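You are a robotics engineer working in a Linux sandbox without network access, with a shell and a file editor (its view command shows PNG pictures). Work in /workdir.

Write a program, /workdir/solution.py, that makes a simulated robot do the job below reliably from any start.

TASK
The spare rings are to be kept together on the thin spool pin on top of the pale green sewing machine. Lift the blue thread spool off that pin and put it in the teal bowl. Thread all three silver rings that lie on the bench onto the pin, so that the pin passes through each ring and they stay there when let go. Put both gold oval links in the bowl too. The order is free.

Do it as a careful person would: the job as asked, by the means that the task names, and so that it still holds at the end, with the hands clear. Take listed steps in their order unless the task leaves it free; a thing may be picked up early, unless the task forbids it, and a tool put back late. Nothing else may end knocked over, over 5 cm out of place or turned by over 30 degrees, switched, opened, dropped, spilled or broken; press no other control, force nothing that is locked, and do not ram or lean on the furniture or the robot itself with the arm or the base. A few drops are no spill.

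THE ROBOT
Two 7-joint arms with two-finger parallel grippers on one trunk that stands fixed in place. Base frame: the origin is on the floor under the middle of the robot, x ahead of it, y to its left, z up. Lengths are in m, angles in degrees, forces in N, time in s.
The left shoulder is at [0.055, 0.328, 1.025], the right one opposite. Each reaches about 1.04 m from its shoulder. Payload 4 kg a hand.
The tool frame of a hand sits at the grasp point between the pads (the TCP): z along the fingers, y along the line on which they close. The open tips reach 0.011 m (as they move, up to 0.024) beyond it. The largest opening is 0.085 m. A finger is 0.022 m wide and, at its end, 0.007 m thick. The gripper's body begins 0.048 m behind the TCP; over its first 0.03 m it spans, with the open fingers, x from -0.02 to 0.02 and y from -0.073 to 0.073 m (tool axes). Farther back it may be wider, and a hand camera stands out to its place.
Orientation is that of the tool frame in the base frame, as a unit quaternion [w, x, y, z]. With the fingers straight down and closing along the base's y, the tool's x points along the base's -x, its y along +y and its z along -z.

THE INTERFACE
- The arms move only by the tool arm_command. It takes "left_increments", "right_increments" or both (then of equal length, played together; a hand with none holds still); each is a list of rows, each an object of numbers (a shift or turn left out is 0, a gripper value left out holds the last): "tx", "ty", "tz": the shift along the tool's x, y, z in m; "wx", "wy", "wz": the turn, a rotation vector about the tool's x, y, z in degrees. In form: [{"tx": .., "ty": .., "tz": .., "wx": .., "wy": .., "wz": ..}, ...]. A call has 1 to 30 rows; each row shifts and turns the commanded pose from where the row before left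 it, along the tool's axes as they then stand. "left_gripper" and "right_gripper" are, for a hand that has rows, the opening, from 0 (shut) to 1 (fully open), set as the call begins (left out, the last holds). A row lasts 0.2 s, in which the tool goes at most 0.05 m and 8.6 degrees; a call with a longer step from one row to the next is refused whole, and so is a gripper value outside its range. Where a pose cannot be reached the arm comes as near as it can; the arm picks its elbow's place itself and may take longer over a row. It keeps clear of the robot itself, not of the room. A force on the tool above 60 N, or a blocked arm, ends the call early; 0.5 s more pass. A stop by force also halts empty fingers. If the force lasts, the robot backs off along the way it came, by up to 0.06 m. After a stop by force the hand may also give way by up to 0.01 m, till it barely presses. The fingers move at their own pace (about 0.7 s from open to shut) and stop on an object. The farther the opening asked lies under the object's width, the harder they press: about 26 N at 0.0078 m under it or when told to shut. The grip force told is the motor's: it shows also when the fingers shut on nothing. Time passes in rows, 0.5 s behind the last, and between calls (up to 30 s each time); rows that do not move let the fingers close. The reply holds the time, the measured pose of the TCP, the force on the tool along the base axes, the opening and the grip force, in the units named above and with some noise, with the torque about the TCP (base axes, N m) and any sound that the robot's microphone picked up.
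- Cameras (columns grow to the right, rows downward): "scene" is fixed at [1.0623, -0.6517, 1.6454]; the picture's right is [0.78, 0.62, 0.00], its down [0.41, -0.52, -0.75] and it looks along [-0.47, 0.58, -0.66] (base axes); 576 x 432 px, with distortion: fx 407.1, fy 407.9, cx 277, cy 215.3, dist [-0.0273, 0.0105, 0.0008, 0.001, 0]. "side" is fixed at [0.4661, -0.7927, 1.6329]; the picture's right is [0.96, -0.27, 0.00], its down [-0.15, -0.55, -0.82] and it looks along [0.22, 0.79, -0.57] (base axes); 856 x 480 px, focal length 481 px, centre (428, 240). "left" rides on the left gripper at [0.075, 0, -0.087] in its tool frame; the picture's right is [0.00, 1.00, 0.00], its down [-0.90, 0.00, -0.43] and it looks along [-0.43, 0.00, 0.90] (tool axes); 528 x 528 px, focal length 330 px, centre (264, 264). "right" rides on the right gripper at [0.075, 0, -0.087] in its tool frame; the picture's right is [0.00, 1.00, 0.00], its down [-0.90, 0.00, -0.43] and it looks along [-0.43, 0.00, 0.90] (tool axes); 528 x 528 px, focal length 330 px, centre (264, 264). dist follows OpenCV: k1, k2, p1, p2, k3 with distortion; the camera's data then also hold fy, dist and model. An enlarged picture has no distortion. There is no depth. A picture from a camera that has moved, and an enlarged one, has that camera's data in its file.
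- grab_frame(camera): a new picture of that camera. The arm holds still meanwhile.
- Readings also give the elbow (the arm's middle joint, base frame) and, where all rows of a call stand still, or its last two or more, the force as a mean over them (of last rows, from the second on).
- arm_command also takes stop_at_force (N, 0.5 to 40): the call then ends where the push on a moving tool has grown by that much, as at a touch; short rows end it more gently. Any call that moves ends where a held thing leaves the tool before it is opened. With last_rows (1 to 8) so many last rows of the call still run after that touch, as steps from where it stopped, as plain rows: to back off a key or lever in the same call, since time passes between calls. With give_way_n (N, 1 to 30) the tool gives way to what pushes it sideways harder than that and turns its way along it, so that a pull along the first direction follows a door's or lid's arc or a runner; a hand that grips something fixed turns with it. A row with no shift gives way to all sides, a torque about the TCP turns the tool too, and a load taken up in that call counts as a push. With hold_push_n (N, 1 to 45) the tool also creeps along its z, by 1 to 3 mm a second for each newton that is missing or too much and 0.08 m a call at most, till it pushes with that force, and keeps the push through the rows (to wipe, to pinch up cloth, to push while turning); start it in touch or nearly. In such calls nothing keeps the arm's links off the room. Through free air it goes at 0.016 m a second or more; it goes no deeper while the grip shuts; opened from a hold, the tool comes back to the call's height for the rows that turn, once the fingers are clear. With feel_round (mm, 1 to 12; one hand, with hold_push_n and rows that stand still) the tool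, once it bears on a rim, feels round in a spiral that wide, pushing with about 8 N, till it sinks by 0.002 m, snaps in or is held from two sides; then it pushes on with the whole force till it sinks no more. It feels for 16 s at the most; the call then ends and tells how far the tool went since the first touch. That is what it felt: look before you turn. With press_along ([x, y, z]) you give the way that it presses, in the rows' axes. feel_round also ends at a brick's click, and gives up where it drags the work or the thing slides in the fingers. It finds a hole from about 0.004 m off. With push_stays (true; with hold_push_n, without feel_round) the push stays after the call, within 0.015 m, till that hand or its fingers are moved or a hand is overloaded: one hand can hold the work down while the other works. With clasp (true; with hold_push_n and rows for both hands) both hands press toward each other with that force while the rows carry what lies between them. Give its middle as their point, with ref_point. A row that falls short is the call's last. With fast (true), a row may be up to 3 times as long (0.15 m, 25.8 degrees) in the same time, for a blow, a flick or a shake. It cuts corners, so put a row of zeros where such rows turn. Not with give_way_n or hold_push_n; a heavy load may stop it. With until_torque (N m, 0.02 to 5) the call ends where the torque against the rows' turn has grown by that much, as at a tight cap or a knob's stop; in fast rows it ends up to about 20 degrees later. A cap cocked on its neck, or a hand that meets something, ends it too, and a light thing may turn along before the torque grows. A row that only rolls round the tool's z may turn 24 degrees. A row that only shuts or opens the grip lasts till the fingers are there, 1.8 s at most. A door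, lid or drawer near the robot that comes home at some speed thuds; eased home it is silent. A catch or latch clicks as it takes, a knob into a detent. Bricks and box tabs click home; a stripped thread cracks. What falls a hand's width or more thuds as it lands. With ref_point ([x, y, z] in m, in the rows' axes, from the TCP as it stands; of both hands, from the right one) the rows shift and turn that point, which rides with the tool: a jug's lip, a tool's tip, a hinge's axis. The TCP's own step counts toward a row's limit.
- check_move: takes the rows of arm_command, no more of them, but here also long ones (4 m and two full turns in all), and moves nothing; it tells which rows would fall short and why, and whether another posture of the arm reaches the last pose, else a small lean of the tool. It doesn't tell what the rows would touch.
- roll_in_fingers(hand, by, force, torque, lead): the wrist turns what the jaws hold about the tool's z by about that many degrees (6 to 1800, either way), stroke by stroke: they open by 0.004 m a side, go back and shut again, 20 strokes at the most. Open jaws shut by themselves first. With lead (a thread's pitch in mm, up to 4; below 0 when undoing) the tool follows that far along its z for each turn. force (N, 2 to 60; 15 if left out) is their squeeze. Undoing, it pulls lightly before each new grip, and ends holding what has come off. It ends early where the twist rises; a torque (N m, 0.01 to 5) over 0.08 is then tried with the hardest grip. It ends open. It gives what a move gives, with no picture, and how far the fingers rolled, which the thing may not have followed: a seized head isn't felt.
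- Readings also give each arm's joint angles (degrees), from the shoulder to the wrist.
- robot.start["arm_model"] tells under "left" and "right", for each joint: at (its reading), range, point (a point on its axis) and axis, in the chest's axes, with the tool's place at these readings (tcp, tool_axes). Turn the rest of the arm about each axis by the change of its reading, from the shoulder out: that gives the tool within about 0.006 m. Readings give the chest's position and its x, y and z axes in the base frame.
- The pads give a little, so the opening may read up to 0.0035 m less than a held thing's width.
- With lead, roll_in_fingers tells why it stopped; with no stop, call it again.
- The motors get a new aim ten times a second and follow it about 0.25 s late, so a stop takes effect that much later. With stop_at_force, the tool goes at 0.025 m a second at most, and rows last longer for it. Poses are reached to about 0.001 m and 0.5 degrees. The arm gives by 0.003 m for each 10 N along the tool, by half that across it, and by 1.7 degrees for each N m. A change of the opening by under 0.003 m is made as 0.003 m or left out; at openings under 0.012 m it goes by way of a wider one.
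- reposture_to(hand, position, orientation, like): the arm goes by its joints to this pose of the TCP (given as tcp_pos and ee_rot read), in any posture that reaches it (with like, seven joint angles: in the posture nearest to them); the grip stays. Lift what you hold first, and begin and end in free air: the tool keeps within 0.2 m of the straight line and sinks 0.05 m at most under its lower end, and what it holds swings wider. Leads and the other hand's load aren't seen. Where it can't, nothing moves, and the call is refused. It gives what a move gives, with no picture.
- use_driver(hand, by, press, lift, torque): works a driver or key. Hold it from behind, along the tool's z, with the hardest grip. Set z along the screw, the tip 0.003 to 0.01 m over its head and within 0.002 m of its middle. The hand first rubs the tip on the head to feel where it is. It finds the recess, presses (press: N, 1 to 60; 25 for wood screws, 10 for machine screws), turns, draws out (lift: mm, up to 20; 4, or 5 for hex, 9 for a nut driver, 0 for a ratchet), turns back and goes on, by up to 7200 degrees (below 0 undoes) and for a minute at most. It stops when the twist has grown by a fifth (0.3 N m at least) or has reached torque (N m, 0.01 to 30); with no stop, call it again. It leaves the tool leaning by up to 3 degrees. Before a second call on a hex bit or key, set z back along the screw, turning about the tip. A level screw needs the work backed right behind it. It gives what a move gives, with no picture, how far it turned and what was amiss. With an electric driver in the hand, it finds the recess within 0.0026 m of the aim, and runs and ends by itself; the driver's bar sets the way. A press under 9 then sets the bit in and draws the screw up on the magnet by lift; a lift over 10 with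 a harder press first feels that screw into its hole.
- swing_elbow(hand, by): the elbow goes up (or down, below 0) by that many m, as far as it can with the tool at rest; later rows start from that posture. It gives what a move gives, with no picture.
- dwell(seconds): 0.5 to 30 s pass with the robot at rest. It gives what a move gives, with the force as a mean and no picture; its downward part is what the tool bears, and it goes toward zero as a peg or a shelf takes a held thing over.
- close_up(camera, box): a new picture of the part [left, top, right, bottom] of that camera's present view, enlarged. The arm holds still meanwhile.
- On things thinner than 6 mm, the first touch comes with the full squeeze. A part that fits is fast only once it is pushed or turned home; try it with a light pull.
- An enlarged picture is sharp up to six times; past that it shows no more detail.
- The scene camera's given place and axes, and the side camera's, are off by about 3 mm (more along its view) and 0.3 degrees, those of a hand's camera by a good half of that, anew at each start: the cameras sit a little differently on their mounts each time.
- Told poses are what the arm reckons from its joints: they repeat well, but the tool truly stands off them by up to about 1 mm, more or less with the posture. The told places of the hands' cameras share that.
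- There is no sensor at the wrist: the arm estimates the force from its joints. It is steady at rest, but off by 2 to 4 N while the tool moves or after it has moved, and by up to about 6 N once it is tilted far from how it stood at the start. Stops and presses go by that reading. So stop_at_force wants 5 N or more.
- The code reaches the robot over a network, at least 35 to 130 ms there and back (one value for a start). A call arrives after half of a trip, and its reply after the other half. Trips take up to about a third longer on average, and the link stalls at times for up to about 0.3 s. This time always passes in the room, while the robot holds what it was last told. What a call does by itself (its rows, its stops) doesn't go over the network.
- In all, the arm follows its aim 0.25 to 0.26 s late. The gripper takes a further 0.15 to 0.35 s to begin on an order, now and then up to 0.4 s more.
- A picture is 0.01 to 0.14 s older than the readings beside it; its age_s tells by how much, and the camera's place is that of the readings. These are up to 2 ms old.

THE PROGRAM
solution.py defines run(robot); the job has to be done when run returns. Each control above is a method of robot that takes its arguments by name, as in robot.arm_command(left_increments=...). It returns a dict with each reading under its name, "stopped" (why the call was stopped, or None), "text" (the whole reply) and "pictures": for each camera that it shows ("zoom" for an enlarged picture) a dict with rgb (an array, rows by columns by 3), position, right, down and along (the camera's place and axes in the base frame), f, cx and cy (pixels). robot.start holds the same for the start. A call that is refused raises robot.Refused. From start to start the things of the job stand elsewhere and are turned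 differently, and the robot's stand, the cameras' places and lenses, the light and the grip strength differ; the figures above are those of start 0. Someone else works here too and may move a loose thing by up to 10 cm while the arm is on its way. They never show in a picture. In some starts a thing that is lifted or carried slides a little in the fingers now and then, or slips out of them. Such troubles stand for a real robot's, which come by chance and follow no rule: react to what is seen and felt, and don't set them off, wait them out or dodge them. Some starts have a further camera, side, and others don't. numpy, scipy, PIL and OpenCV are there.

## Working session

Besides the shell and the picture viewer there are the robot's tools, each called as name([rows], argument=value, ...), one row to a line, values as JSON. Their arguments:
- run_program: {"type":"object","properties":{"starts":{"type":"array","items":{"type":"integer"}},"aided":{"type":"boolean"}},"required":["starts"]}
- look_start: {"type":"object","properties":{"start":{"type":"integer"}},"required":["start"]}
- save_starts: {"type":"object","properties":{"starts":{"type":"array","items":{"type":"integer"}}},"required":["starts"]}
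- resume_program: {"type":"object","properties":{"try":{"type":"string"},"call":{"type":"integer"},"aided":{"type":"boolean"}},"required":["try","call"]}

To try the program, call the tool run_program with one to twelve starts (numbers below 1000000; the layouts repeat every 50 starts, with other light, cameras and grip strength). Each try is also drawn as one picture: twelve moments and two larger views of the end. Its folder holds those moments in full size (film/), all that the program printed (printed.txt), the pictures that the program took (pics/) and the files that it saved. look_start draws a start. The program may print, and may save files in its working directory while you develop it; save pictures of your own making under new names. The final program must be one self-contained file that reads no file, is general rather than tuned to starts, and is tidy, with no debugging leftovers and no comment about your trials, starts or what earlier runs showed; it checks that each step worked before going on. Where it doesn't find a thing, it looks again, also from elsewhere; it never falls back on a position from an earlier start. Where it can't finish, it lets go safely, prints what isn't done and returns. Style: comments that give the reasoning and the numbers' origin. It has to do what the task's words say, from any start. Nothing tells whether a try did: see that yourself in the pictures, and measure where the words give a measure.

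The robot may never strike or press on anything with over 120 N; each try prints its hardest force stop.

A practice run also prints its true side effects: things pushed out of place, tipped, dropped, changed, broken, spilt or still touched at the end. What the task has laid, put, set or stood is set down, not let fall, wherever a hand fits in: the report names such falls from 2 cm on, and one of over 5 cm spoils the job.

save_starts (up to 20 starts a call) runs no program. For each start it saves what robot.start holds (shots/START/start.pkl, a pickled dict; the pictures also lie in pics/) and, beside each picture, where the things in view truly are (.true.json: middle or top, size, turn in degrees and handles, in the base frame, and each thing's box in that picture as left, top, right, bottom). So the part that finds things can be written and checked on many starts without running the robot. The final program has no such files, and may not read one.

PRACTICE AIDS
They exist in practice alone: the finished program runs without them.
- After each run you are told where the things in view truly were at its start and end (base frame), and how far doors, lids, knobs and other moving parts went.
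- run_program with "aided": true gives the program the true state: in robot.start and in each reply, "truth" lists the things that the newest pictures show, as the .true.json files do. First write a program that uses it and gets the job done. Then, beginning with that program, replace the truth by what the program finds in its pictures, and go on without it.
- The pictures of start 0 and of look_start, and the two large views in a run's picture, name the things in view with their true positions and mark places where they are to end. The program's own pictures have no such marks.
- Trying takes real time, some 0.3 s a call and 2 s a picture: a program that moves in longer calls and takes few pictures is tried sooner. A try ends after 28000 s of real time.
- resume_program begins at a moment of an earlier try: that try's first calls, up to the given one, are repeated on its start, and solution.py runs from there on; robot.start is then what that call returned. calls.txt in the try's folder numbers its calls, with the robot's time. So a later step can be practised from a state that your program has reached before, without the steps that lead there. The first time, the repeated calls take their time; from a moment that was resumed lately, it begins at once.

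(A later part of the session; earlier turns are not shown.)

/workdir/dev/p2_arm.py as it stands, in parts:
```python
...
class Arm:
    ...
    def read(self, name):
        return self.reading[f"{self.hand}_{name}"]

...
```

run_program(starts=[10,24,11,16], aided=true)

```text
start 10: the program ran to its end; ended at 340 s after 151 calls; force stops 0; side effects: harness ring on the floor; harness ring on the floor; harness ring on the floor; harness ring was dropped, not set down; harness ring was dropped, not set down; harness ring was dropped, not set down; picture: runs/028_start10/film.png
truly, at the start (base frame, m): thread spool middle [0.885, -0.05, 1.092], turned -90.0 degrees; bowl middle [0.588, 0.193, 0.831], turned 127.0 degrees; harness ring middle [0.526, -0.108, 0.803], turned 131.0 degrees; spool pin top [0.885, -0.05, 1.07], turned -90.0 degrees; harness ring middle [0.528, -0.221, 0.803], turned -106.0 degrees; harness ring middle [0.556, 0.044, 0.803], turned 33.0 degrees; hook link middle [0.751, -0.013, 0.802], turned 155.0 degrees; hook link middle [0.694, 0.054, 0.802], turned -74.0 degrees
truly, at the end (base frame, m): thread spool middle [0.582, 0.189, 0.82], turned -7.0 degrees; bowl middle [0.588, 0.193, 0.831], turned 127.0 degrees; harness ring middle [0.286, -0.038, 0.003], turned -72.0 degrees; spool pin top [0.885, -0.05, 1.07], turned -90.0 degrees; harness ring middle [1.195, 0.595, 0.003], turned 119.0 degrees; harness ring middle [-1.697, 4.259, 0.003], turned 122.0 degrees; hook link middle [0.751, -0.013, 0.802], turned 155.0 degrees; hook link middle [0.694, 0.054, 0.802], turned -74.0 degrees; sewing machine hand wheel middle [0.885, -0.159, 1.02], turned to -0.0 degrees (shut 0.0, open 360.0); sewing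 machine start button middle [0.822, -0.075, 0.9], slid to -0.0 (shut 0.0, open 0.003); sewing machine middle [0.885, 0.05, 0.955], turned -90.0 degrees; presser foot lifter middle [0.892, 0.211, 0.922], slid to 0.0003 (shut 0.0, open 0.03); bells drawer middle [1.143, -0.369, 1.256], slid to 0.0 (shut 0.0, open 0.12)
truly, parts that move: sewing machine start button slides from 0 (shut) to 3 (open) mm: -0 at the start, -0 to -0 on the way, -0 at the end; ribbon drawer slides from 0 (shut) to 340 (open) mm: 0 at the start, 0 to 0 on the way, 0 at the end; presser foot lifter slides from 0 (shut) to 30 (open) mm: 0.3 at the start, 0.3 to 0.3 on the way, 0.3 at the end; sewing machine hand wheel turns from 0 (shut) to 360 (open) degrees: -0 at the start, -0 to -0 on the way, -0 at the end; bells drawer slides from 0 (shut) to 120 (open) mm: 0 at the start, 0 to 0 on the way, 0 at the end
[ -40  -40 1081] -> [[-356, -171, 803], [-39, -38, 1072]]
[-140  -40 1081] -> [[-296, 9, 803]]
[ -50  -40 1081] -> [[-180, -104, 803]]
[-110  -40 1081] -> [[-306, 159, 803]]
[ -60  -40 1081] -> [[-167, 157, 803]]
[-100  -40 1081] -> [[-2573, 4310, 11]]
[ -70  -40 1081] -> [[-351, 12, 803], [-2579, 4309, 3]]
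[ -90  -40 1081] -> [[-192, 35, 803], [-2579, 4309, 3]]
[ -80  -40 1081] -> [[311, 644, 3], [-2579, 4309, 3]]
[ -40  -40 1081] -> [[-598, 11, 3], [311, 644, 3], [-2579, 4309, 3]]

start 24: the program ran to its end; ended at 748 s after 311 calls; force stops 0; side effects: harness ring on the floor; harness ring was dropped, not set down; harness ring was dropped, not set down; harness ring was dropped, not set down; harness ring was let fall 27 cm into its place; harness ring was let fall 25 cm into its place; picture: runs/028_start24/film.png
truly, at the start (base frame, m): thread spool middle [0.935, -0.05, 1.092], turned -90.0 degrees; bowl middle [0.754, 0.105, 0.831], turned 80.0 degrees; harness ring middle [0.703, -0.28, 0.803], turned -23.0 degrees; spool pin top [0.935, -0.05, 1.07], turned -90.0 degrees; harness ring middle [0.587, -0.266, 0.803], turned -155.0 degrees; harness ring middle [0.66, -0.125, 0.803], turned 128.0 degrees; hook link middle [0.589, 0.068, 0.802], turned 66.0 degrees; hook link middle [0.75, -0.021, 0.802], turned -157.0 degrees
truly, at the end (base frame, m): thread spool middle [0.749, 0.118, 0.82], turned -107.0 degrees; bowl middle [0.752, 0.113, 0.831], turned 75.0 degrees; harness ring middle [0.587, -0.927, 0.003], turned 150.0 degrees; spool pin top [0.935, -0.05, 1.07], turned -90.0 degrees; harness ring middle [0.785, -0.138, 0.803], turned -1.0 degrees; harness ring middle [0.856, -0.121, 0.863], turned -26.0 degrees; hook link middle [0.589, 0.068, 0.802], turned 66.0 degrees; hook link middle [0.75, -0.021, 0.802], turned -157.0 degrees; sewing machine hand wheel middle [0.935, -0.159, 1.02], turned to -0.0 degrees (shut 0.0, open 360.0); sewing machine start button middle [0.872, -0.075, 0.9], slid to -0.0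 (shut 0.0, open 0.003); sewing machine middle [0.935, 0.05, 0.955], turned -90.0 degrees; presser foot lifter middle [0.942, 0.211, 0.922], slid to 0.0003 (shut 0.0, open 0.03)
truly, parts that move: sewing machine start button slides from 0 (shut) to 3 (open) mm: -0 at the start, -0 to -0 on the way, -0 at the end; sewing machine hand wheel turns from 0 (shut) to 360 (open) degrees: -0 at the start, -0 to -0 on the way, -0 at the end; ribbon drawer slides from 0 (shut) to 340 (open) mm: 0 at the start, 0 to 0 on the way, 0 at the end; presser foot lifter slides from 0 (shut) to 30 (open) mm: 0.3 at the start, 0.3 to 0.3 on the way, 0.3 at the end; bells drawer slides from 0 (shut) to 120 (open) mm: 0 at the start, 0 to 0 on the way, 0 at the end
[ -40  -40 1081] -> [[-366, -36, 803], [-347, -212, 803]]
   it slipped out of the fingers
[-140  -40 1081] -> [[-281, 129, 803]]
[ -50  -40 1081] -> [[-197, -38, 803]]
[-110  -40 1081] -> [[-160, 75, 803]]
[ -60  -40 1081] -> []
   x
[-100  -40 1081] -> [[-123, 55, 803]]
[ -70  -40 1081] -> []
   x
[ -90  -40 1081] -> []
   x
[ -80  -40 1081] -> []
   x
[ -40  -40 1081] -> []
   x
[-140  -40 1081] -> [[-351, -873, 3], [-316, -159, 803], [-136, -242, 803]]
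[ -50  -40 1081] -> [[-351, -873, 3], [-198, -37, 803]]
[-110  -40 1081] -> [[-351, -873, 3], [-159, 93, 803]]
[ -60  -40 1081] -> [[-351, -873, 3], [-116, -49, 803]]
[-100  -40 1081] -> [[-351, -873, 3], [-137, -104, 803]]
[ -70  -40 1081] -> [[-351, -873, 3], [-139, -42, 803]]
[ -90  -40 1081] -> [[-351, -873, 3], [-148, -85, 803]]
[ -80  -40 1081] -> [[-351, -873, 3], [-77, -68, 863]]

start 11: the program ran to its end; ended at 354 s after 156 calls; force stops 0; side effects: harness ring is still touched; picture: runs/028_start11/film.png
truly, at the start (base frame, m): thread spool middle [0.935, 0.0, 1.092], turned -90.0 degrees; bowl middle [0.715, 0.247, 0.831], turned -71.0 degrees; harness ring middle [0.812, -0.161, 0.803], turned -14.0 degrees; spool pin top [0.935, 0.0, 1.07], turned -90.0 degrees; harness ring middle [0.949, -0.246, 0.803], turned 154.0 degrees; harness ring middle [0.689, -0.094, 0.803], turned 17.0 degrees; hook link middle [0.724, 0.129, 0.802], turned 162.0 degrees; hook link middle [0.615, 0.078, 0.802], turned 101.0 degrees
truly, at the end (base frame, m): thread spool middle [0.711, 0.249, 0.82], turned -144.0 degrees; bowl middle [0.715, 0.247, 0.831], turned -71.0 degrees; harness ring middle [0.905, -0.141, 1.1], turned -4.0 degrees; spool pin top [0.935, 0.0, 1.07], turned -90.0 degrees; harness ring middle [0.943, -0.089, 1.07], turned 151.0 degrees; harness ring middle [0.934, -0.101, 1.073], turned 125.0 degrees; hook link middle [0.724, 0.129, 0.802], turned 162.0 degrees; hook link middle [0.615, 0.078, 0.802], turned 101.0 degrees; sewing machine hand wheel middle [0.935, -0.109, 1.02], turned to 0.1 degrees (shut 0.0, open 360.0); sewing machine start button middle [0.872, -0.025, 0.9], slid to -0.0 (shut 0.0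, open 0.003); sewing machine middle [0.935, 0.1, 0.955], turned -90.0 degrees; entry stamp middle [1.115, -0.2, 0.84], turned -90.0 degrees; sewing machine cord middle [1.133, -0.169, 0.841]; bells drawer middle [1.193, -0.319, 1.256], slid to 0.0 (shut 0.0, open 0.12); unsewn rosette middle [0.724, -0.32, 0.805], turned -90.0 degrees; entry card middle [0.975, -0.37, 0.801], turned -90.0 degrees
truly, parts that move: sewing machine start button slides from 0 (shut) to 3 (open) mm: -0 at the start, -0 to -0 on the way, -0 at the end; sewing machine hand wheel turns from 0 (shut) to 360 (open) degrees: -0 at the start, -0 to 0.1 on the way, 0.1 at the end; presser foot lifter slides from 0 (shut) to 30 (open) mm: 0.3 at the start, 0.3 to 0.3 on the way, 0.3 at the end; ribbon drawer slides from 0 (shut) to 340 (open) mm: 0 at the start, 0 to 0 on the way, 0 at the end; bells drawer slides from 0 (shut) to 120 (open) mm: 0 at the start, 0 to 0 on the way, 0 at the end; snaps drawer slides from 0 (shut) to 120 (open) mm: 0 at the start, 0 to 0 on the way, 0 at the end; blue thread drawer slides from 0 (shut) to 120 (open) mm: 0 at the start, 0 to 0 on the way, 0 at the end
[   0  -80 1081] -> [[4, -82, 1071]]
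   the jaws shut to 32 mm and do not have it
   the left arm did not get there (None)
   it had to be laid down on the way
[   0  -90 1081] -> [[6, -89, 1070], [-107, -247, 803]]
   the jaws shut to 32 mm and do not have it
[   0 -140 1081] -> [[7, -89, 1070], [10, -183, 803]]
   the jaws shut to 32 mm and do not have it
[   0 -100 1081] -> [[8, -89, 1070], [0, -101, 1073]]
   it is not where it was seen
   the left arm did not get there (None)

start 16: the program ran to its end; ended at 538 s after 245 calls; force stops 0; side effects: harness ring was dropped, not set down; harness ring was dropped, not set down; harness ring was let fall 25 cm into its place; harness ring was let fall 27 cm into its place; picture: runs/028_start16/film.png
truly, at the start (base frame, m): thread spool middle [0.885, 0.0, 1.092], turned -90.0 degrees; bowl middle [0.689, 0.312, 0.831], turned -120.0 degrees; harness ring middle [0.877, -0.188, 0.803], turned -177.0 degrees; spool pin top [0.885, 0.0, 1.07], turned -90.0 degrees; harness ring middle [0.819, -0.143, 0.803], turned -9.0 degrees; harness ring middle [0.531, -0.161, 0.803], turned -176.0 degrees; hook link middle [0.634, -0.142, 0.802], turned -63.0 degrees; hook link middle [0.603, 0.094, 0.802], turned 10.0 degrees
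truly, at the end (base frame, m): 
truly, parts that move: sewing machine start button slides from 0 (shut) to 3 (open) mm: -0 at the start, -0 to -0 on the way, -0 at the end; sewing machine hand wheel turns from 0 (shut) to 360 (open) degrees: -0 at the start, -1.7 to -0 on the way, -0.2 at the end; ribbon drawer slides from 0 (shut) to 340 (open) mm: 0 at the start, 0 to 0 on the way, 0 at the end; bells drawer slides from 0 (shut) to 120 (open) mm: 0 at the start, 0 to 0 on the way, 0 at the end; snaps drawer slides from 0 (shut) to 120 (open) mm: 0 at the start, 0 to 0 on the way, 0 at the end; rings drawer slides from 0 (shut) to 120 (open) mm: 0 at the start, 0 to 0 on the way, 0 at the end; blue thread drawer slides from 0 (shut) to 120 (open) mm: 0 at the start, 0 to 0 on the way, 0 at the end; button press ram slides from 0 (shut) to 45 (open) mm: -0 at the start, -0 to -0 on the way, -0 at the end
[   0  -80 1081] -> [[-3, -80, 1071]]
   the jaws shut to 31 mm and do not have it
[   0 -150 1081] -> [[-43, -127, 806], [4, -92, 1070]]
   it is not where it was seen
   the jaws shut to 31 mm and do not have it
[   0  -90 1081] -> [[5, -145, 803], [5, -92, 1070]]
   the left arm did not get there (None)
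   it had to be laid down on the way
   it is not where it was seen
   the jaws shut to 31 mm and do not have it
[   0 -100 1081] -> [[-65, -176, 803], [5, -91, 1070]]
   the jaws shut to 32 mm and do not have it
[   0 -130 1081] -> []
   x
[   0 -110 1081] -> []
   x
[   0 -120 1081] -> []
   x
```

```bash
cd /workdir/dev; cat > wrist.py <<'EOF'
import sys,re,glob,numpy as np
num=lambda s:np.array(re.findall(r'-?\d+\.?\d*(?:e[-+]?\d+)?',s),float)
rows=[]
for r in sorted(sum((glob.glob('/workdir/runs/'+a) for a in sys.argv[1:]),[])):
    try: L=open(r+'/log.txt').read().split('\n')
    except OSError: continue
    for i,l in enumerate(L):
        if ' feel ' in l and '!!' not in l and i+1<len(L) and 'set_gap' in L[i+1] and 'sight' in L[i-1] and 'spool' not in L[i-1]:
            q=num(l.split('q [')[1]); out=None
            for m in L[i+2:i+30]:
                if 'did not get' in m: out='STUCK'; break
                if '!!' in m or 'INJECT' in m: break
                if ' feel ' in m: out=num(m.split('q [')[1]); break
            if out is not None: rows.append((r[-11:],q,out))
bad=lambda o:isinstance(o,str) or o[5]<0 or np.abs(o[[0,2,4,6]]).max()>150
print(len(rows),'carries;',sum(bad(o) for _,_,o in rows),'bad')
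for r,q,o in rows:
    if bad(o): print(r,q.astype(int),o if isinstance(o,str) else o.astype(int))
G=np.array([q for _,q,o in rows if not bad(o)])
print('good with q6<8: (q3,q5,q6)',' '.join('(%d,%d,%d)'%(q[2],q[4],q[5]) for q in G if q[5]<8))
print('good q6>=8: max |q5|',np.abs(G[G[:,5]>=8,4]).max(),'max |q7|',np.abs(G[:,6]).max(),'q3',np.abs(G[:,2]).max())
EOF
python3 wrist.py '018*' '019*' '02*'
```

```text
117 carries; 33 bad
018_start11 [ 43  49  31 106  39 -19 -57] [  30   54   46   74  133  -54 -150]
018_start12 [  70   47   38  119   72   15 -140] [  35   44   56  105  121  -45 -130]
018_start23 [-67  62 -61 119 -72 -11 141] [ -84   41  -66  122 -118  -46  120]
018_start23 [ 34  52  54 124   1  -3 -67] [  20   31   64   88  123  -41 -137]
018_start23 [  13   42   16  119  117   24 -162] [  20   30   62   88  126  -41 -140]
/018_start7 [  30   56  -32   95  136   24 -118] [  37   50   41   52  123  -32 -148]
021_start13 [  32   44   -9  121  133   40 -159] [  29   52   31   50  127  -24 -147]
/021_start5 [  62   48   28  114 -152   32  141] [   9   51  -35   50 -132  -32  155]
022_start12 [ 74  48  40 108  57 -16 -85] STUCK
022_start12 [-34  50 -48 121 -49   0 112] [ -20   53  -52   88 -121  -70   56]
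022_start22 [  23   36  -14  135   78   50 -167] [-60  25 -10 124 158 -28 -90]
022_start22 [-61  55 -52 122 -24 -13  81] [ -66   37  -74   89 -112  -47  131]
022_start23 [-46  43 -26 116 -76  18 136] [ -24   26    7  121 -157  -29   91]
022_start23 [-66  54 -65 136 -61 -19 123] [ -76   47  -68  118 -115  -62   53]
022_start23 [ 34  52  54 124  13  -2 -80] [  22   33   68   88  120  -44 -136]
022_start23 [  24   55   21   88   64   26 -116] [  27   37   80   93  106  -47 -126]
022_start28 [-72  41 -15 105 -37  39 118] [ -84   43  -46  104 -120  -47   97]
022_start28 [-90  55 -52 119 -22  -1  90] [ -67   40  -71   83 -112  -48  134]
022_start28 [-54  59 -59 122 -69  -7 140] [-68  57 -97  82 -89 -71 129]
027_start15 [ -18   43   -1  123 -119   40  164] [   3   48  -34   50 -139  -38  159]
027_start15 [ 41  52  43 115  38 -38 -56] [  35   50   53   51  122  -46 -152]
027_start19 [  18   44  -18  124  117   51 -157] [  34   49   40   51  131  -38 -155]
027_start19 [  48   50   23  104 -149   24  139] [   7   50  -32   47 -140  -38  160]
027_start19 [-32  62 -35  75 -20  41  95] [   2   57  -60   41 -115  -50  156]
027_start21 [ 81  66  64 120  30 -18 -97] [  37   61   71   44   97  -46 -149]
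027_start24 [ -1  61 -51 120 -69 -87  29] [   2   59  -54   43 -111  -38  150]
027_start24 [ 64  64  61 120  30 -42 -74] [  36   59   64   44  103  -43 -149]
027_start24 [ 44  58  50 118  22 -36 -60] [  34   56   53   44  114  -39 -152]
027_start25 [-23  65 -56 118 -18 -29  74] [  0  62 -64  45 -97 -39 144]
027_start26 [  29   45  -13  119  130   41 -154] [  29   53   42   47  126  -36 -153]
027_start27 [  26   66   14   50 -152  -72   72] [   3   40   -6   92 -155  -49   80]
027_start27 [-18  59 -51 116 -24 -23  72] [   0   56  -58   49 -112  -45  149]
/027_start4 [ 53  64  49  84   6  26 -80] [  38   52   55   49  118  -45 -152]
good with q6<8: (q3,q5,q6) (25,28,-28) (14,36,-12) (-54,-39,-14) (31,26,-35) (-3,19,5) (49,-5,-12) (-26,22,-26) (-1,21,2) (30,32,-29) (5,40,-4) (-58,-72,-12) (-34,10,3) (25,29,-27) (0,10,1) (-37,11,-4) (6,24,-8) (14,24,-18) (11,34,-11) (-62,-58,-18) (14,28,2) (29,13,-17) (6,14,-14) (-23,8,-3) (-43,-20,2) (3,6,-23) (-1,1,-11) (6,14,-15) (-16,9,-28) (-26,-28,-9) (5,16,-9) (42,42,-34) (-2,-43,-2) (-5,24,-11) (53,55,-21) (24,41,-20) (37,33,-35) (26,29,-27) (23,24,-28) (-13,3,-6) (-7,-10,-18) (26,23,-33) (-4,20,-30) (21,35,-18) (32,24,-37) (-34,-75,6) (-14,24,-3) (24,22,-32) (-37,30,1) (11,52,-8) (-37,14,7) (-43,-23,2) (6,8,-23)
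good q6>=8: max |q5| 125.0 max |q7| 128.0 q3 92.0
```

```bash
cd /workdir/dev; ls; wc -l p?_*.py; cat mkd.sh; cat p1_geom.py p2_arm.py
```

```text
ds.py
ed.py
grasps.py
kin.py
lib0.py
mk.sh
mkd.sh
mont.py
old
ov.py
p1_geom.py
p2_arm.py
p3_plan.py
p4_see.py
p4_truth.py
p5_scout.py
p6_job.py
sum.py
t_bowl.py
t_col.py
t_entry.py
t_loop.py
t_mach.py
t_plan.py
t_route.py
t_slide.py
t_spool2.py
t_spool3.py
t_top.py
wrist.py
x_bowl.py
x_drop.py
x_grasp.py
x_inj.py
x_log.py
x_slip.py
  308 p1_geom.py
  263 p2_arm.py
  231 p3_plan.py
  234 p4_see.py
   52 p4_truth.py
  153 p5_scout.py
  271 p6_job.py
 1512 total
#!/bin/bash
/workdir/dev/mk.sh p1_geom.py p2_arm.py p3_plan.py p4_see.py p5_scout.py p6_job.py "$@"
"""Put the spool and the two links in the bowl, and thread the three rings on the spool pin."""
import contextlib
import copy
import functools
import itertools
from dataclasses import dataclass

import cv2
import numpy as np
from scipy import ndimage, optimize
from scipy.sparse import csgraph
from scipy.spatial.transform import Rotation

# ---------------------------------------------------------------------------
# The workplace. Sizes are measured ones, in m. The "site" frame has its origin
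# under the spool pin, u towards the wall, v along the machine towards its
# needle; z stays the height above the floor. Where the site lies is seen anew.
# ---------------------------------------------------------------------------
BENCH_Z, BED_Z, TOP_Z, PIN_TOP_Z = 0.800, 0.850, 1.070, 1.110
FLOORS = (BENCH_Z, BED_Z, TOP_Z)   # where a thing can come to lie
BENCH_U, BENCH_V = (-0.375, 0.325), (-0.75, 0.41)
MACHINE = np.array([  # boxes as u, v and z ranges
    [-0.090, 0.090, -0.100, 0.300, BENCH_Z, BED_Z],   # bed
    [-0.060, 0.060, -0.092, 0.010, BED_Z, TOP_Z],     # pillar
    [-0.045, 0.045, 0.000, 0.292, 0.980, TOP_Z],      # arm
    [-0.048, 0.048, 0.222, 0.292, 0.925, TOP_Z]])     # head
OUTLINE = np.array([[-0.090, 0.090, -0.124, 0.300, 0, 2]])   # the room over it and its hand wheel
FITTINGS = np.array([
    [-0.045, 0.045, -0.124, -0.092, 0.975, 1.065],    # hand wheel
    [-0.074, -0.060, -0.045, -0.005, 0.880, 0.920],   # start button, with room to spare
    [-0.025, 0.030, 0.230, 0.315, BED_Z, 0.940],      # needle, foot and lifter
    [-0.003, 0.003, -0.003, 0.003, TOP_Z, PIN_TOP_Z],  # spool pin
    [0.130, 0.600, -0.450, -0.150, BENCH_Z, 0.890],   # stamp and ink pad
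    [0.170, 0.600, -1.000, -0.300, 1.120, 1.700],     # drawers on the wall
    [0.320, 0.600, -2.000, 2.000, 0.000, 2.500],      # wall
    [-0.200, 0.600, 0.600, 2.000, 0.000, 2.500]])     # cabinet

# In this order: links lie flat only in an empty bowl, and the rings need the bare pin.
WANTED = {"link": 2, "spool": 1, "ring": 3}
RING_R, RING_WIRE = 0.018, 0.003                      # centre line and wire radius: 42 mm over all
LINK_A, LINK_B, LINK_WIRE = 0.0225, 0.0105, 0.002     # half axes of the centre line: 49 x 25 mm
SPOOL_R, SPOOL_H = 0.016, 0.045
BOWL_R, BOWL_H, BOWL_FLOOR = 0.059, 0.061, 0.004
# The middle of the bowl's wall as (radius, height); the wall is 7 mm thick.
BOWL_WALL = np.array([[0, .0005], [.0295, .0005], [.043, .021], [.052, .037], [.0585, .0575]])
BOWL_HALF_WALL = 0.0035

UP = np.array([0.0, 0.0, 1.0])
FULL_GAP = 0.085


def heading(degrees):
    """Level unit vectors at these angles from the base's x axis."""
    a = np.radians(degrees)
    return np.stack([np.cos(a), np.sin(a), np.zeros_like(a)], -1)


def bearing(vector):
    return np.degrees(np.arctan2(vector[..., 1], vector[..., 0]))


def wrap(degrees, period=360.0):
    return (degrees + period / 2) % period - period / 2


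def apart(points, other):
    """Distance as seen from above."""
    return np.linalg.norm((points - other)[..., :2], axis=-1)


def grid(*ranges):
    """Every combination of the given values, as one flat array for each range."""
    return [g.ravel().astype(float) for g in np.meshgrid(*ranges, indexing="ij")]


# A pose of a hand is five numbers: the TCP, the azimuth towards which the fingers
# lean, and their tilt from straight down. The jaws then always close along a level
# line, as things that lie flat need, and the camera rides on the upper side.
def tool_axes(azimuth, tilt):
    ahead, t = heading(np.asarray(azimuth, float)), np.radians(tilt)[..., None]
    x, z = ahead * np.cos(t) + UP * np.sin(t), ahead * np.sin(t) - UP * np.cos(t)
    return np.stack([x, np.cross(z, x), z], -1)


def pose_for(point, azimuth, tilt, in_tool=(0, 0, 0)):
    """The poses that bring the tool's point in_tool to point."""
    azimuth, tilt, _ = np.broadcast_arrays(np.asarray(azimuth, float), np.asarray(tilt, float), point[..., 0])
    offset = (tool_axes(azimuth, tilt) @ np.asarray(in_tool, float)[..., None])[..., 0]
    return np.concatenate([point - offset, azimuth[..., None], tilt[..., None]], -1)


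def to_base(poses, points):
    """Points given in the tool frame, for each of the poses."""
    axes = tool_axes(poses[..., 3], poses[..., 4])
    return poses[..., None, :3] + points @ np.swapaxes(axes, -1, -2)


def to_tool(pose, points):
    return (points - pose[:3]) @ tool_axes(pose[3], pose[4])


def shifted(poses, shift):
    moved = np.array(poses, float)
    moved[..., :3] += shift
    return moved


def backed(poses, distance):
    """The poses drawn back along the fingers."""
    return shifted(poses, -distance * tool_axes(poses[..., 3], poses[..., 4])[..., 2])


def between(start, end, step, turn):
    """Poses from start (left out) to end, at most step (m) and turn (degrees) apart."""
    change = end - start
    count = max(1, int(np.ceil(max(np.linalg.norm(change[:3]) / step, np.hypot(*change[3:]) / turn))))
    return start + change * np.linspace(0, 1, count + 1)[1:, None]


def tip_reach(gap):
    """How far the finger tips stand beyond the TCP. The fingers swing on 57.5 mm
    links, so this grows from 11 mm (open) to 24 mm (shut)."""
    return np.sqrt(0.0575 ** 2 - (gap / 2 - 0.0057) ** 2) - 0.033


def hand_balls(gap):
    """The hand at this opening as balls (x, y, z, radius) in the tool frame."""
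    half, tip = gap / 2, tip_reach(gap)
    swing = np.radians(40) - np.arcsin((half - 0.0057) / 0.0575)
    knuckle = (0.0306 + 0.0315 * np.cos(swing) + 0.0038 * np.sin(swing),
               -0.0835 + 0.0315 * np.sin(swing) - 0.0038 * np.cos(swing))
    bars = [  # (y, z) of both ends, half the bar's width along x, radius, count
        ((half + 0.004, tip - 0.004), (half + 0.004, tip - 0.034), 0.0075, 0.004, 5),   # pad
        ((half + 0.008, tip - 0.014), (half + 0.012, tip - 0.040), 0.001, 0.007, 3),    # its back
        ((half + 0.0255, tip - 0.051), knuckle, 0.007, 0.007, 6),                       # outer link
        ((half + 0.0075, tip - 0.0445), (0.0132, -0.0775), 0.013, 0.007, 4)]            # inner link
    balls = [(sx * x, sy * y, z, radius) for a, b, x, radius, count in bars
             for y, z in np.linspace(a, b, count) for sx in (-1, 1) for sy in (-1, 1)]
    balls += [(0, y, -0.080, 0.020) for y in (-0.042, -0.02, 0, 0.02, 0.042)]           # palm
    balls += [(0, 0, z, 0.042) for z in np.arange(-0.115, -0.28, -0.03)] + [(0, 0, -0.31, 0.06)]
    balls += [(0.082, 0, -0.102, 0.022), (0.056, 0, -0.115, 0.012)]                     # camera
    balls += [(0.055, y, -0.155, 0.025) for y in (-0.028, 0, 0.028)]                    # wrist housing
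    balls += [(-0.045, y, z, 0.018) for y in (-0.006, 0.006) for z in (-0.096, -0.112)]  # plug box
    return np.array(balls)


def box_distance(points, boxes):
    """Distance to the nearest of the boxes; below 0 inside one."""
    middle, half = (boxes[:, 1::2] + boxes[:, ::2]) / 2, (boxes[:, 1::2] - boxes[:, ::2]) / 2
    out = np.abs(points[..., None, :] - middle) - half
    return (np.linalg.norm(np.maximum(out, 0), axis=-1) + np.minimum(out.max(-1), 0)).min(-1)


def bowl_distance(points, foot):
    """Distance to the wall of the bowl that stands at foot, from inside or outside."""
    local = points - foot
    flat = np.stack([np.hypot(local[..., 0], local[..., 1]), local[..., 2]], -1)[..., None, :]
    start, edge = BOWL_WALL[:-1], np.diff(BOWL_WALL, axis=0)
    along = np.clip(((flat - start) * edge).sum(-1) / (edge ** 2).sum(-1), 0, 1)
    return np.linalg.norm(flat - start - along[..., None] * edge, axis=-1).min(-1) - BOWL_HALF_WALL


@dataclass(eq=False)
class Thing:
    """A ring, link or spool, or one of the rosettes that are to be left alone.
    Its axis is a link's length, or a spool's or ring's bore."""
    kind: str
    centre: np.ndarray
    axis: np.ndarray
    score: float = 1.0   # how well a picture agreed with it

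    @property
    def upright(self):
        return abs(self.axis[2]) > 0.7

    @property
    def half_height(self):
        spool = SPOOL_H / 2 if self.upright else SPOOL_R
        return {"ring": RING_WIRE, "link": LINK_WIRE, "spool": spool, "rosette": 0.006}[self.kind]

    @property
    def floor(self):
        return self.centre[2] - self.half_height

    @property
    def width(self):
        """As the jaws take it. The ring has twelve flats, and they find two of them."""
        return {"ring": 0.041, "link": 2 * (LINK_B + LINK_WIRE), "spool": 2 * SPOOL_R}[self.kind]

    def unlike(self, other):
        """About how far its ends lie from those of another."""
        return apart(self.centre, other.centre) + LINK_A * np.linalg.norm(np.cross(self.axis, other.axis))

    def balls(self):
        """Its shape as balls (x, y, z, radius)."""
        turn = np.radians(np.arange(0, 360, 30))[:, None]
        side = np.cross(self.axis, heading(0.0) if self.upright else UP)
        side /= np.linalg.norm(side)
        circle = np.cos(turn) * side + np.sin(turn) * np.cross(self.axis, side)
        if self.kind == "ring":
            points, radius = RING_R * circle, RING_WIRE
        elif self.kind == "link":
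            points, radius = LINK_A * np.cos(turn) * self.axis + LINK_B * np.sin(turn) * side, LINK_WIRE
        else:
            radius = 0.003
            points = np.vstack([(SPOOL_R - radius) * circle + end * (SPOOL_H / 2 - radius) * self.axis
                                for end in (-1, 0, 1)])
        return np.column_stack([self.centre + points, np.full(len(points), radius)])


class Site:
    """Where the machine stands, and with it the bench; and what is known of the things there."""

    def __init__(self, pin, yaw):
        self.pin, self.yaw = np.array([pin[0], pin[1], 0.0]), yaw
        self.bowl = None                         # the middle of its foot
        self.things = []                         # what still lies about
        self.done = dict.fromkeys(WANTED, 0)     # what is in its place
        self.in_bowl = []                        # what was seen in there
        self.tries = []                          # place and azimuth of each attempt at a thing

    @property
    def axes(self):
        return np.column_stack([heading(self.yaw), heading(self.yaw + 90), UP])

    def local(self, points):
        return (points - self.pin) @ self.axes

    def base(self, points):
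        return np.asarray(points, float) @ self.axes.T + self.pin

    def forget(self, thing):
        """Drop what is noted at this thing's place, and give it. Two things are 25 mm apart at least."""
        same = [old for old in self.things if old.kind == thing.kind and apart(old.centre, thing.centre) < 0.02]
        self.things = [old for old in self.things if old not in same]
        return same

    def note(self, thing):
        thing.score = max(old.score for old in (thing, *self.forget(thing)))
        self.things.append(thing)

    def tried(self, thing):
        """The azimuths from which the thing was tried where it now lies."""
        return [azimuth for place, azimuth in self.tries if np.linalg.norm(place - thing.centre) < 0.02]

    def on_pin(self, thing):
        return apart(thing.centre, self.pin) < 0.016 and thing.centre[2] > TOP_Z and thing.upright

    def stack_top(self):
        """The point of the pin on which the next ring comes to rest."""
        return self.pin + (TOP_Z + 2 * RING_WIRE * self.done["ring"]) * UP

    def inside_bench(self, points):
        """How far the points lie inside the bench's outline, seen from above."""
        u, v = np.moveaxis(self.local(points)[..., :2], -1, 0)
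        return np.minimum(np.minimum(u - BENCH_U[0], BENCH_U[1] - u), np.minimum(v - BENCH_V[0], BENCH_V[1] - v))

    def floor_under(self, points):
        """The height of the surface under each point; 0 beside the bench."""
        local = self.local(points)[..., None, :]
        within = ((local[..., :2] > MACHINE[:, 0:4:2]) & (local[..., :2] < MACHINE[:, 1:4:2])).all(-1)
        tops = MACHINE[:, 5] * (within & (local[..., 2] > MACHINE[:, 4]))
        return np.maximum(tops.max(-1), BENCH_Z * (self.inside_bench(points) > -0.01))

    def hazard(self, points):
        """How bad it would be if a carried thing slipped out at each point. It is to stay on the
        open bench. It goes the farther the higher it falls from, and an edge sets it rolling."""
        fall = np.abs(points[..., 2] - self.floor_under(points))
        by_machine = box_distance(self.local(points), OUTLINE) < 0.035
        by_edge = np.clip(1 - self.inside_bench(points) / (0.05 + 0.4 * fall), 0, 2)
        over_bowl = apart(points, self.bowl) < BOWL_R + 0.03
        over_things = sum(apart(points, thing.centre) < 0.05 for thing in self.things)
        return (1 + 3 * by_machine + 4 * by_edge + 6 * over_bowl + over_things) * (0.5 + fall / 0.1)

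    def spots(self):
        """Places, 3 cm apart, at which a small thing could lie."""
        u, v, floor = grid(np.arange(-0.36, 0.3, 0.03), np.arange(-0.72, 0.41, 0.03), FLOORS)
        points = self.base(np.column_stack([u, v, floor + RING_WIRE]))
        return points[self.floor_under(points) == floor]

    def hides(self, eye, points):
        """Whether the machine or the bowl is in the line of sight to each point."""
        start, sight = self.local(eye), self.local(points) - self.local(eye) + 1e-9
        faces = (MACHINE.reshape(-1, 3, 2) - start[:, None]) / sight[..., None, :, None]
        enter, leave = faces.min(-1).max(-1), faces.max(-1).min(-1)
        hidden = ((enter < leave) & (enter < 1) & (leave > 0)).any(-1)
        if self.bowl is not None:
            to_rim = (BENCH_Z + BOWL_H - eye[2]) / sight[..., 2:]
            through_rim = apart(eye + to_rim * (points - eye), self.bowl) < BOWL_R
            hidden |= (points[..., 2] < BED_Z) & (through_rim | (apart(points, self.bowl) < 0.04))
        return hidden

    def clearance(self, poses, balls, floor=None, bowl=True, pin=True, avoid=()):
        """The least free room round these balls of the tool frame, for each pose.
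        What lies under the height floor is left out: the fingers are to touch it."""
        points = to_base(poses, balls[:, :3])
        boxes = np.vstack([MACHINE, FITTINGS])
        boxes = boxes[(boxes[:, 5] > (floor or 0) + 1e-4) & (pin | (boxes[:, 5] != PIN_TOP_Z))]
        room = box_distance(self.local(points), boxes)
        if floor is None:
            room = np.minimum(room, points[..., 2] - BENCH_Z)
        if bowl and self.bowl is not None:
            room = np.minimum(room, bowl_distance(points, self.bowl))
        for thing in avoid:   # as an upright cylinder round it
            radius = {"ring": 0.021, "link": 0.023, "spool": 0.026, "rosette": 0.045}[thing.kind]
            above = points[..., 2] - thing.centre[2] - thing.half_height
            room = np.minimum(room, np.maximum(apart(points, thing.centre) - radius, above))
        return (room - balls[:, 3]).min(-1)

# ---------------------------------------------------------------------------
# Moving an arm
# ---------------------------------------------------------------------------
class Setback(Exception):
    """A step did not work; the job looks again and goes on from what it sees."""


class Stuck(Setback):
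    """An arm finds no way to a pose, or does not arrive there."""


class Lost(Setback):
    """A thing is not in the fingers, or not where it was last known to be."""

    def __init__(self, what, place, silent=False):
        super().__init__(what)
        self.place = place
        self.silent = silent   # it fell without a thud, so by less than a hand's width


class Arm:
    def __init__(self, robot, hand):
        self.robot, self.hand, self.reading = robot, hand, robot.start
        model = robot.start["arm_model"][hand]
        joints = np.array(model["point"]) + robot.start["chest position"]
        self.upper, self.fore = np.linalg.norm(joints[3] - joints[1]), np.linalg.norm(joints[5] - joints[3])
        self.palm = np.linalg.norm(np.array(model["tcp"]) - model["point"][5])   # wrist to TCP
        self.shoulder = np.array([*joints[0, :2], joints[1, 2]])
        self.first_axis = np.sign(model["axis"][0][2])
        self.aim = np.zeros(5)  # the commanded pose
        self.sync()
        self.gap = self.asked = self.read("finger_gap")
        self.load = None        # the balls of the held thing, in the tool frame
        self.way_out = []       # the poses by which it leaves a tight place
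        self.partner = None     # the other arm
        # It waits outwards, well above the machine, and so far out that the upper arm leans forwards.
        azimuth = 40 * np.sign(self.shoulder[1])
        self.parking = np.array([*(self.shoulder + 0.48 * heading(azimuth))[:2], 1.20, azimuth, 12])

    def read(self, name):
        return self.reading[f"{self.hand}_{name}"]

    def measured_axes(self):
        w, x, y, z = self.read("ee_rot")
        return Rotation.from_quat([x, y, z, w]).as_matrix()

    def measured(self):
        """The pose that the arm reports."""
        axes = self.measured_axes()
        azimuth = self.aim[3] + wrap(bearing(axes[:, 1]) + 90 - self.aim[3])
        return np.array([*self.read("tcp_pos"), azimuth, np.degrees(np.arctan2(axes[2, 0], -axes[2, 2]))])

    def sync(self):
        """Rows are steps from the last command, and a stop leaves that command known
        only to 2 mm. At rest in free air the reading tells where it is."""
        self.aim, self.axes = self.measured(), self.measured_axes()

    def balls(self, gap=None):
        hand = hand_balls(self.gap if gap is None else gap)
        return hand if self.load is None else np.vstack([hand, self.load])

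    def load_place(self):
        return to_base(self.measured(), self.load[:, :3]).mean(0)

    def facing(self, point):
        """The azimuth of a point as seen from the shoulder."""
        return bearing(np.asarray(point)[..., :3] - self.shoulder)

    def triangle(self, poses):
        """Shoulder to wrist, and the angles from upright of upper arm and forearm, elbow up."""
        wrist = backed(poses, self.palm)[..., :3] - self.shoulder
        span = np.linalg.norm(wrist, axis=-1)
        line = np.arccos(wrist[..., 2] / span)

        def corner(near, far):
            return np.arccos(np.clip((near ** 2 + span ** 2 - far ** 2) / (2 * near * span), -1, 1))
        return wrist, line - corner(self.upper, self.fore), line + corner(self.fore, self.upper)

    def strain(self, poses):
        """0 for a pose that the arm takes with ease, 1 at the edge of what it can do."""
        wrist, upper, fore = self.triangle(poses)
        span, plane = np.linalg.norm(wrist, axis=-1), bearing(wrist)
        forearm = heading(plane) * np.sin(fore)[..., None] + UP * np.cos(fore)[..., None]
        fingers = tool_axes(poses[..., 3], poses[..., 4])[..., 2]
        bend = np.degrees(np.arccos(np.clip((forearm * fingers).sum(-1), -1, 1)))
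        return np.maximum.reduce([
            np.clip(1 - np.degrees(upper) / 12, 0, 0.7),          # upright, two joints share one axis and wind up
            1 - (self.upper + self.fore - 0.006 - span) / 0.06,   # elbow 14 degrees short of straight
            1 - (span - 0.275) / 0.08,                            # elbow 7 degrees short of its stop
            1 - (np.hypot(wrist[..., 0], wrist[..., 1]) - 0.12) / 0.08,   # wrist over the shoulder
            1 - (75 + np.sign(self.shoulder[1]) * plane) / 20,    # forearm across the chest
            1 - (110 - bend) / 15,                                # the wrist bends 117 degrees
            1 - (140 - np.abs(poses[..., 3] - plane)) / 60])      # the hand rolls 175 degrees

    def wound(self):
        """Whether the joints have drifted so far from the working posture that one may meet its stop."""
        angles = np.array(self.read("joint angles"))
        return angles[1] < 0 or np.abs(angles[2::2]).max() > 50

    def take_posture(self):
        """Go by the joints to the parking pose in the working posture: elbow up, camera
        on top, and the three rolling joints at the middle of their range."""
        pose = self.parking
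        wrist, upper, fore = self.triangle(pose)
        upper, fore = np.degrees([upper, fore])
        like = [self.first_axis * bearing(wrist), upper, 0, fore - upper, 0, 180 - pose[4] - fore, 0]
        x, y, z, w = Rotation.from_matrix(tool_axes(pose[3], pose[4])).as_quat()
        try:
            self.reading = self.robot.reposture_to(hand=self.hand, position=pose[:3].tolist(), like=[
                float(angle) for angle in like], orientation=[float(c) for c in (w, x, y, z)])
        except self.robot.Refused as refusal:
            raise Stuck(f"the {self.hand} arm cannot take its posture: {refusal}")
        self.aim, self.axes = pose.copy(), tool_axes(pose[3], pose[4])
        self.check_arrival(pose)

    def check_arrival(self, pose):
        now = self.measured()
        if self.reading["stopped"] or np.linalg.norm(now[:3] - pose[:3]) > 0.008 or np.abs(now - pose)[3:].max() > 3:
            self.sync()
            raise Stuck(f"the {self.hand} arm did not get there ({self.reading['stopped']})")

    def play(self, poses, **options):
        """One call through up to 30 poses. Says whether it ran to its end."""
        rows, last, axes = [], self.aim, self.axes
        for pose in poses:
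            new_axes = tool_axes(pose[3], pose[4])
            step = [*(pose - last)[:3] @ axes, *Rotation.from_matrix(axes.T @ new_axes).as_rotvec(degrees=True)]
            rows.append({name: float(value) for name, value in zip(("tx", "ty", "tz", "wx", "wy", "wz"), step)})
            last, axes = pose, new_axes
        try:
            self.reading = self.robot.arm_command(**{f"{self.hand}_increments": rows}, **options)
        except self.robot.Refused as refusal:
            raise Stuck(f"the {self.hand} arm refuses a move: {refusal}")
        self.aim, self.axes = last.copy(), axes
        if self.reading["stopped"]:
            self.sync()
        if self.load is not None and (self.told_loss() or self.read("finger_gap") < self.asked + 0.003):
            place, heard, self.load = self.load_place(), self.reading["text"], None
            heard += self.robot.dwell(seconds=1)["text"]   # till it has landed
            raise Lost("it slipped out of the fingers", place, silent="thud" not in heard)
        return not self.reading["stopped"]

    def told_loss(self):
        return "left the tool" in (self.reading["stopped"] or "")

    def gripper(self, gap):
        """The option of arm_command that sets this opening."""
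        self.gap = self.asked = gap
        return {f"{self.hand}_gripper": float(np.clip(gap / FULL_GAP, 0, 1))}

    def move(self, *stations, step=0.03, **options):
        """Through the stations along straight lines, at step m and 6 degrees a row at most."""
        poses = np.vstack([between(a, b, step, 6.0) for a, b in zip((self.aim, *stations), stations)])
        for part in np.array_split(poses, int(np.ceil(len(poses) / 30))):
            if not self.play(part, **options) and self.told_loss():   # late news of a loss that is known
                self.play(part)
            self.check_arrival(part[-1])

    def feel(self, goal, force=6):
        """Creep to goal, or until something is touched; 6 N is just above the error of the
        force reading. Gives how far above goal the hand ends."""
        poses = between(self.aim, goal, 0.004, 2.0)
        for part in np.array_split(poses, int(np.ceil(len(poses) / 30))):
            if not self.play(part, stop_at_force=force):
                break
        return self.measured()[2] - goal[2]

    def back_out(self):
        way, self.way_out = self.way_out, []
        if way:
            self.move(*way, step=0.015)

    def set_gap(self, gap):
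        """Set the fingers, which lets go of what they hold. Gives the opening reached."""
        self.load, before = None, self.read("finger_gap")
        options = self.gripper(gap)
        for _ in range(3):   # until they stand; the gripper may begin late
            self.play([self.aim], **options)
            self.gap = self.read("finger_gap")
            if abs(self.gap - gap) < 0.002 or (abs(self.gap - before) > 0.003 and self.read("grip_force") > 10):
                break
        return self.gap

    def roadmap(self, site, ends):
        """Stations for a way between two poses, these first and last, and the cost of each leg.
        They lie over the open bench and in front of the ends, with the hand turned as at either end."""
        held = np.zeros(3) if self.load is None else self.load[:, :3].mean(0)
        start, goal = tips = to_base(ends, held[None])[:, 0]
        u, v, z = grid((-0.31, -0.22, -0.13), np.arange(-0.5, 0.4, 0.1), 0)
        places = np.vstack([site.base(np.column_stack([u, v, z])),
                            *(tips - out * heading(site.yaw) for out in (0, 0.045, 0.09, 0.135, 0.2))])
        heights = [z for z in (*tips[:, 2], *tips[:, 2] + 0.05, 1.0, 1.17, 1.23) if z >= tips[:, 2].min()]
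        points = np.vstack([start, *(places * [1, 1, 0] + z * UP for z in heights), goal])
        a, b = np.triu_indices(len(points))
        passed = points[a] + np.linspace(0.04, 0.96, 12)[:, None, None] * (points[b] - points[a])
        toll = np.where(passed[..., 2] < site.floor_under(passed), np.inf,
                        1 if self.load is None else site.hazard(passed))
        tolls = np.empty((len(points), len(points)))
        tolls[a, b] = tolls[b, a] = toll.mean(0)
        stations = np.vstack([pose_for(points, *end[3:], held) for end in ends])
        lengths = np.linalg.norm(points[:, None] - points, axis=-1) + 0.01   # a corner counts as 1 cm,
        turned = lengths + 0.001 * np.hypot(*(ends[1] - ends[0])[3:])        # a degree as 1 mm
        return stations, np.block([[lengths, turned], [turned, lengths]]) * np.tile(tolls, (2, 2))

    def route(self, site, goal):
        """The stations of a free way to goal: the shortest, or with a load the least hazardous."""
        ends, balls = np.array([self.aim, goal]), self.balls()
        tall = [thing for thing in site.things if thing.kind == "spool"]
        # 25 mm of room, but near an end no more than there is at that end.
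        end_room = np.minimum(site.clearance(ends, balls, avoid=tall), 0.025) - 0.002
        allowed = max(1.0, self.strain(ends).max() + 0.02)

        def free(poses):
            away = np.linalg.norm(poses[:, None, :3] - ends[:, :3], axis=-1)
            need = np.minimum(0.025, (end_room + 0.2 * away).min(1))
            return (self.strain(poses) <= allowed) & (site.clearance(poses, balls, avoid=tall) >= need)

        if self.load is None and free(between(*ends, 0.012, 5.0)).all():
            return [goal]
        stations, costs = self.roadmap(site, ends)
        usable = free(stations)
        stations, costs = stations[usable], costs[np.ix_(usable, usable)]

        @functools.cache
        def open_leg(a, b):
            return free(between(stations[a], stations[b], 0.012, 5.0)).all()

        for _ in range(1500):   # only the legs of the best way so far are checked, as that takes the time
            totals, following = csgraph.dijkstra(costs, indices=len(costs) - 1, return_predecessors=True)
            if np.isinf(totals[0]):
                break
            way = [0]
            while following[way[-1]] >= 0:
                way.append(following[way[-1]])
            blocked = [(a, b) for a, b in zip(way, way[1:]) if not open_leg(a, b)]
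            if not blocked:
                return list(stations[way[1:]])
            for a, b in blocked:
                costs[a, b] = costs[b, a] = np.inf
        raise Stuck(f"no free way for the {self.hand} hand")

    def park(self, site):
        """Out of the other arm's way, with the joints unwound."""
        if np.linalg.norm((self.aim - self.parking)[:3]) > 0.02:
            try:
                self.move(*self.route(site, self.parking), step=0.04)
            except Stuck:
                if self.aim[2] < 1.19:   # a change of posture sinks by 5 cm and must stay over the spool
                    raise
        if self.wound() or np.linalg.norm((self.aim - self.parking)[:3]) > 0.02:
            try:
                self.take_posture()
            except Stuck:   # a wrist that has flipped over swings less wide from a straighter pose
                self.move(pose_for(self.parking[:3] + 0.12 * heading(self.parking[3]), self.parking[3], 50))
                self.take_posture()

    def travel(self, site, goal, *beyond, gap=None):
        """Go to goal by a free way and on through the poses beyond it, and set the empty
        fingers meanwhile. One arm works at a time."""
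        self.partner.park(site)
        options = {} if gap is None else self.gripper(gap)
        self.move(*self.route(site, goal), *beyond, step=0.04 if self.load is None else 0.03, **options)
```

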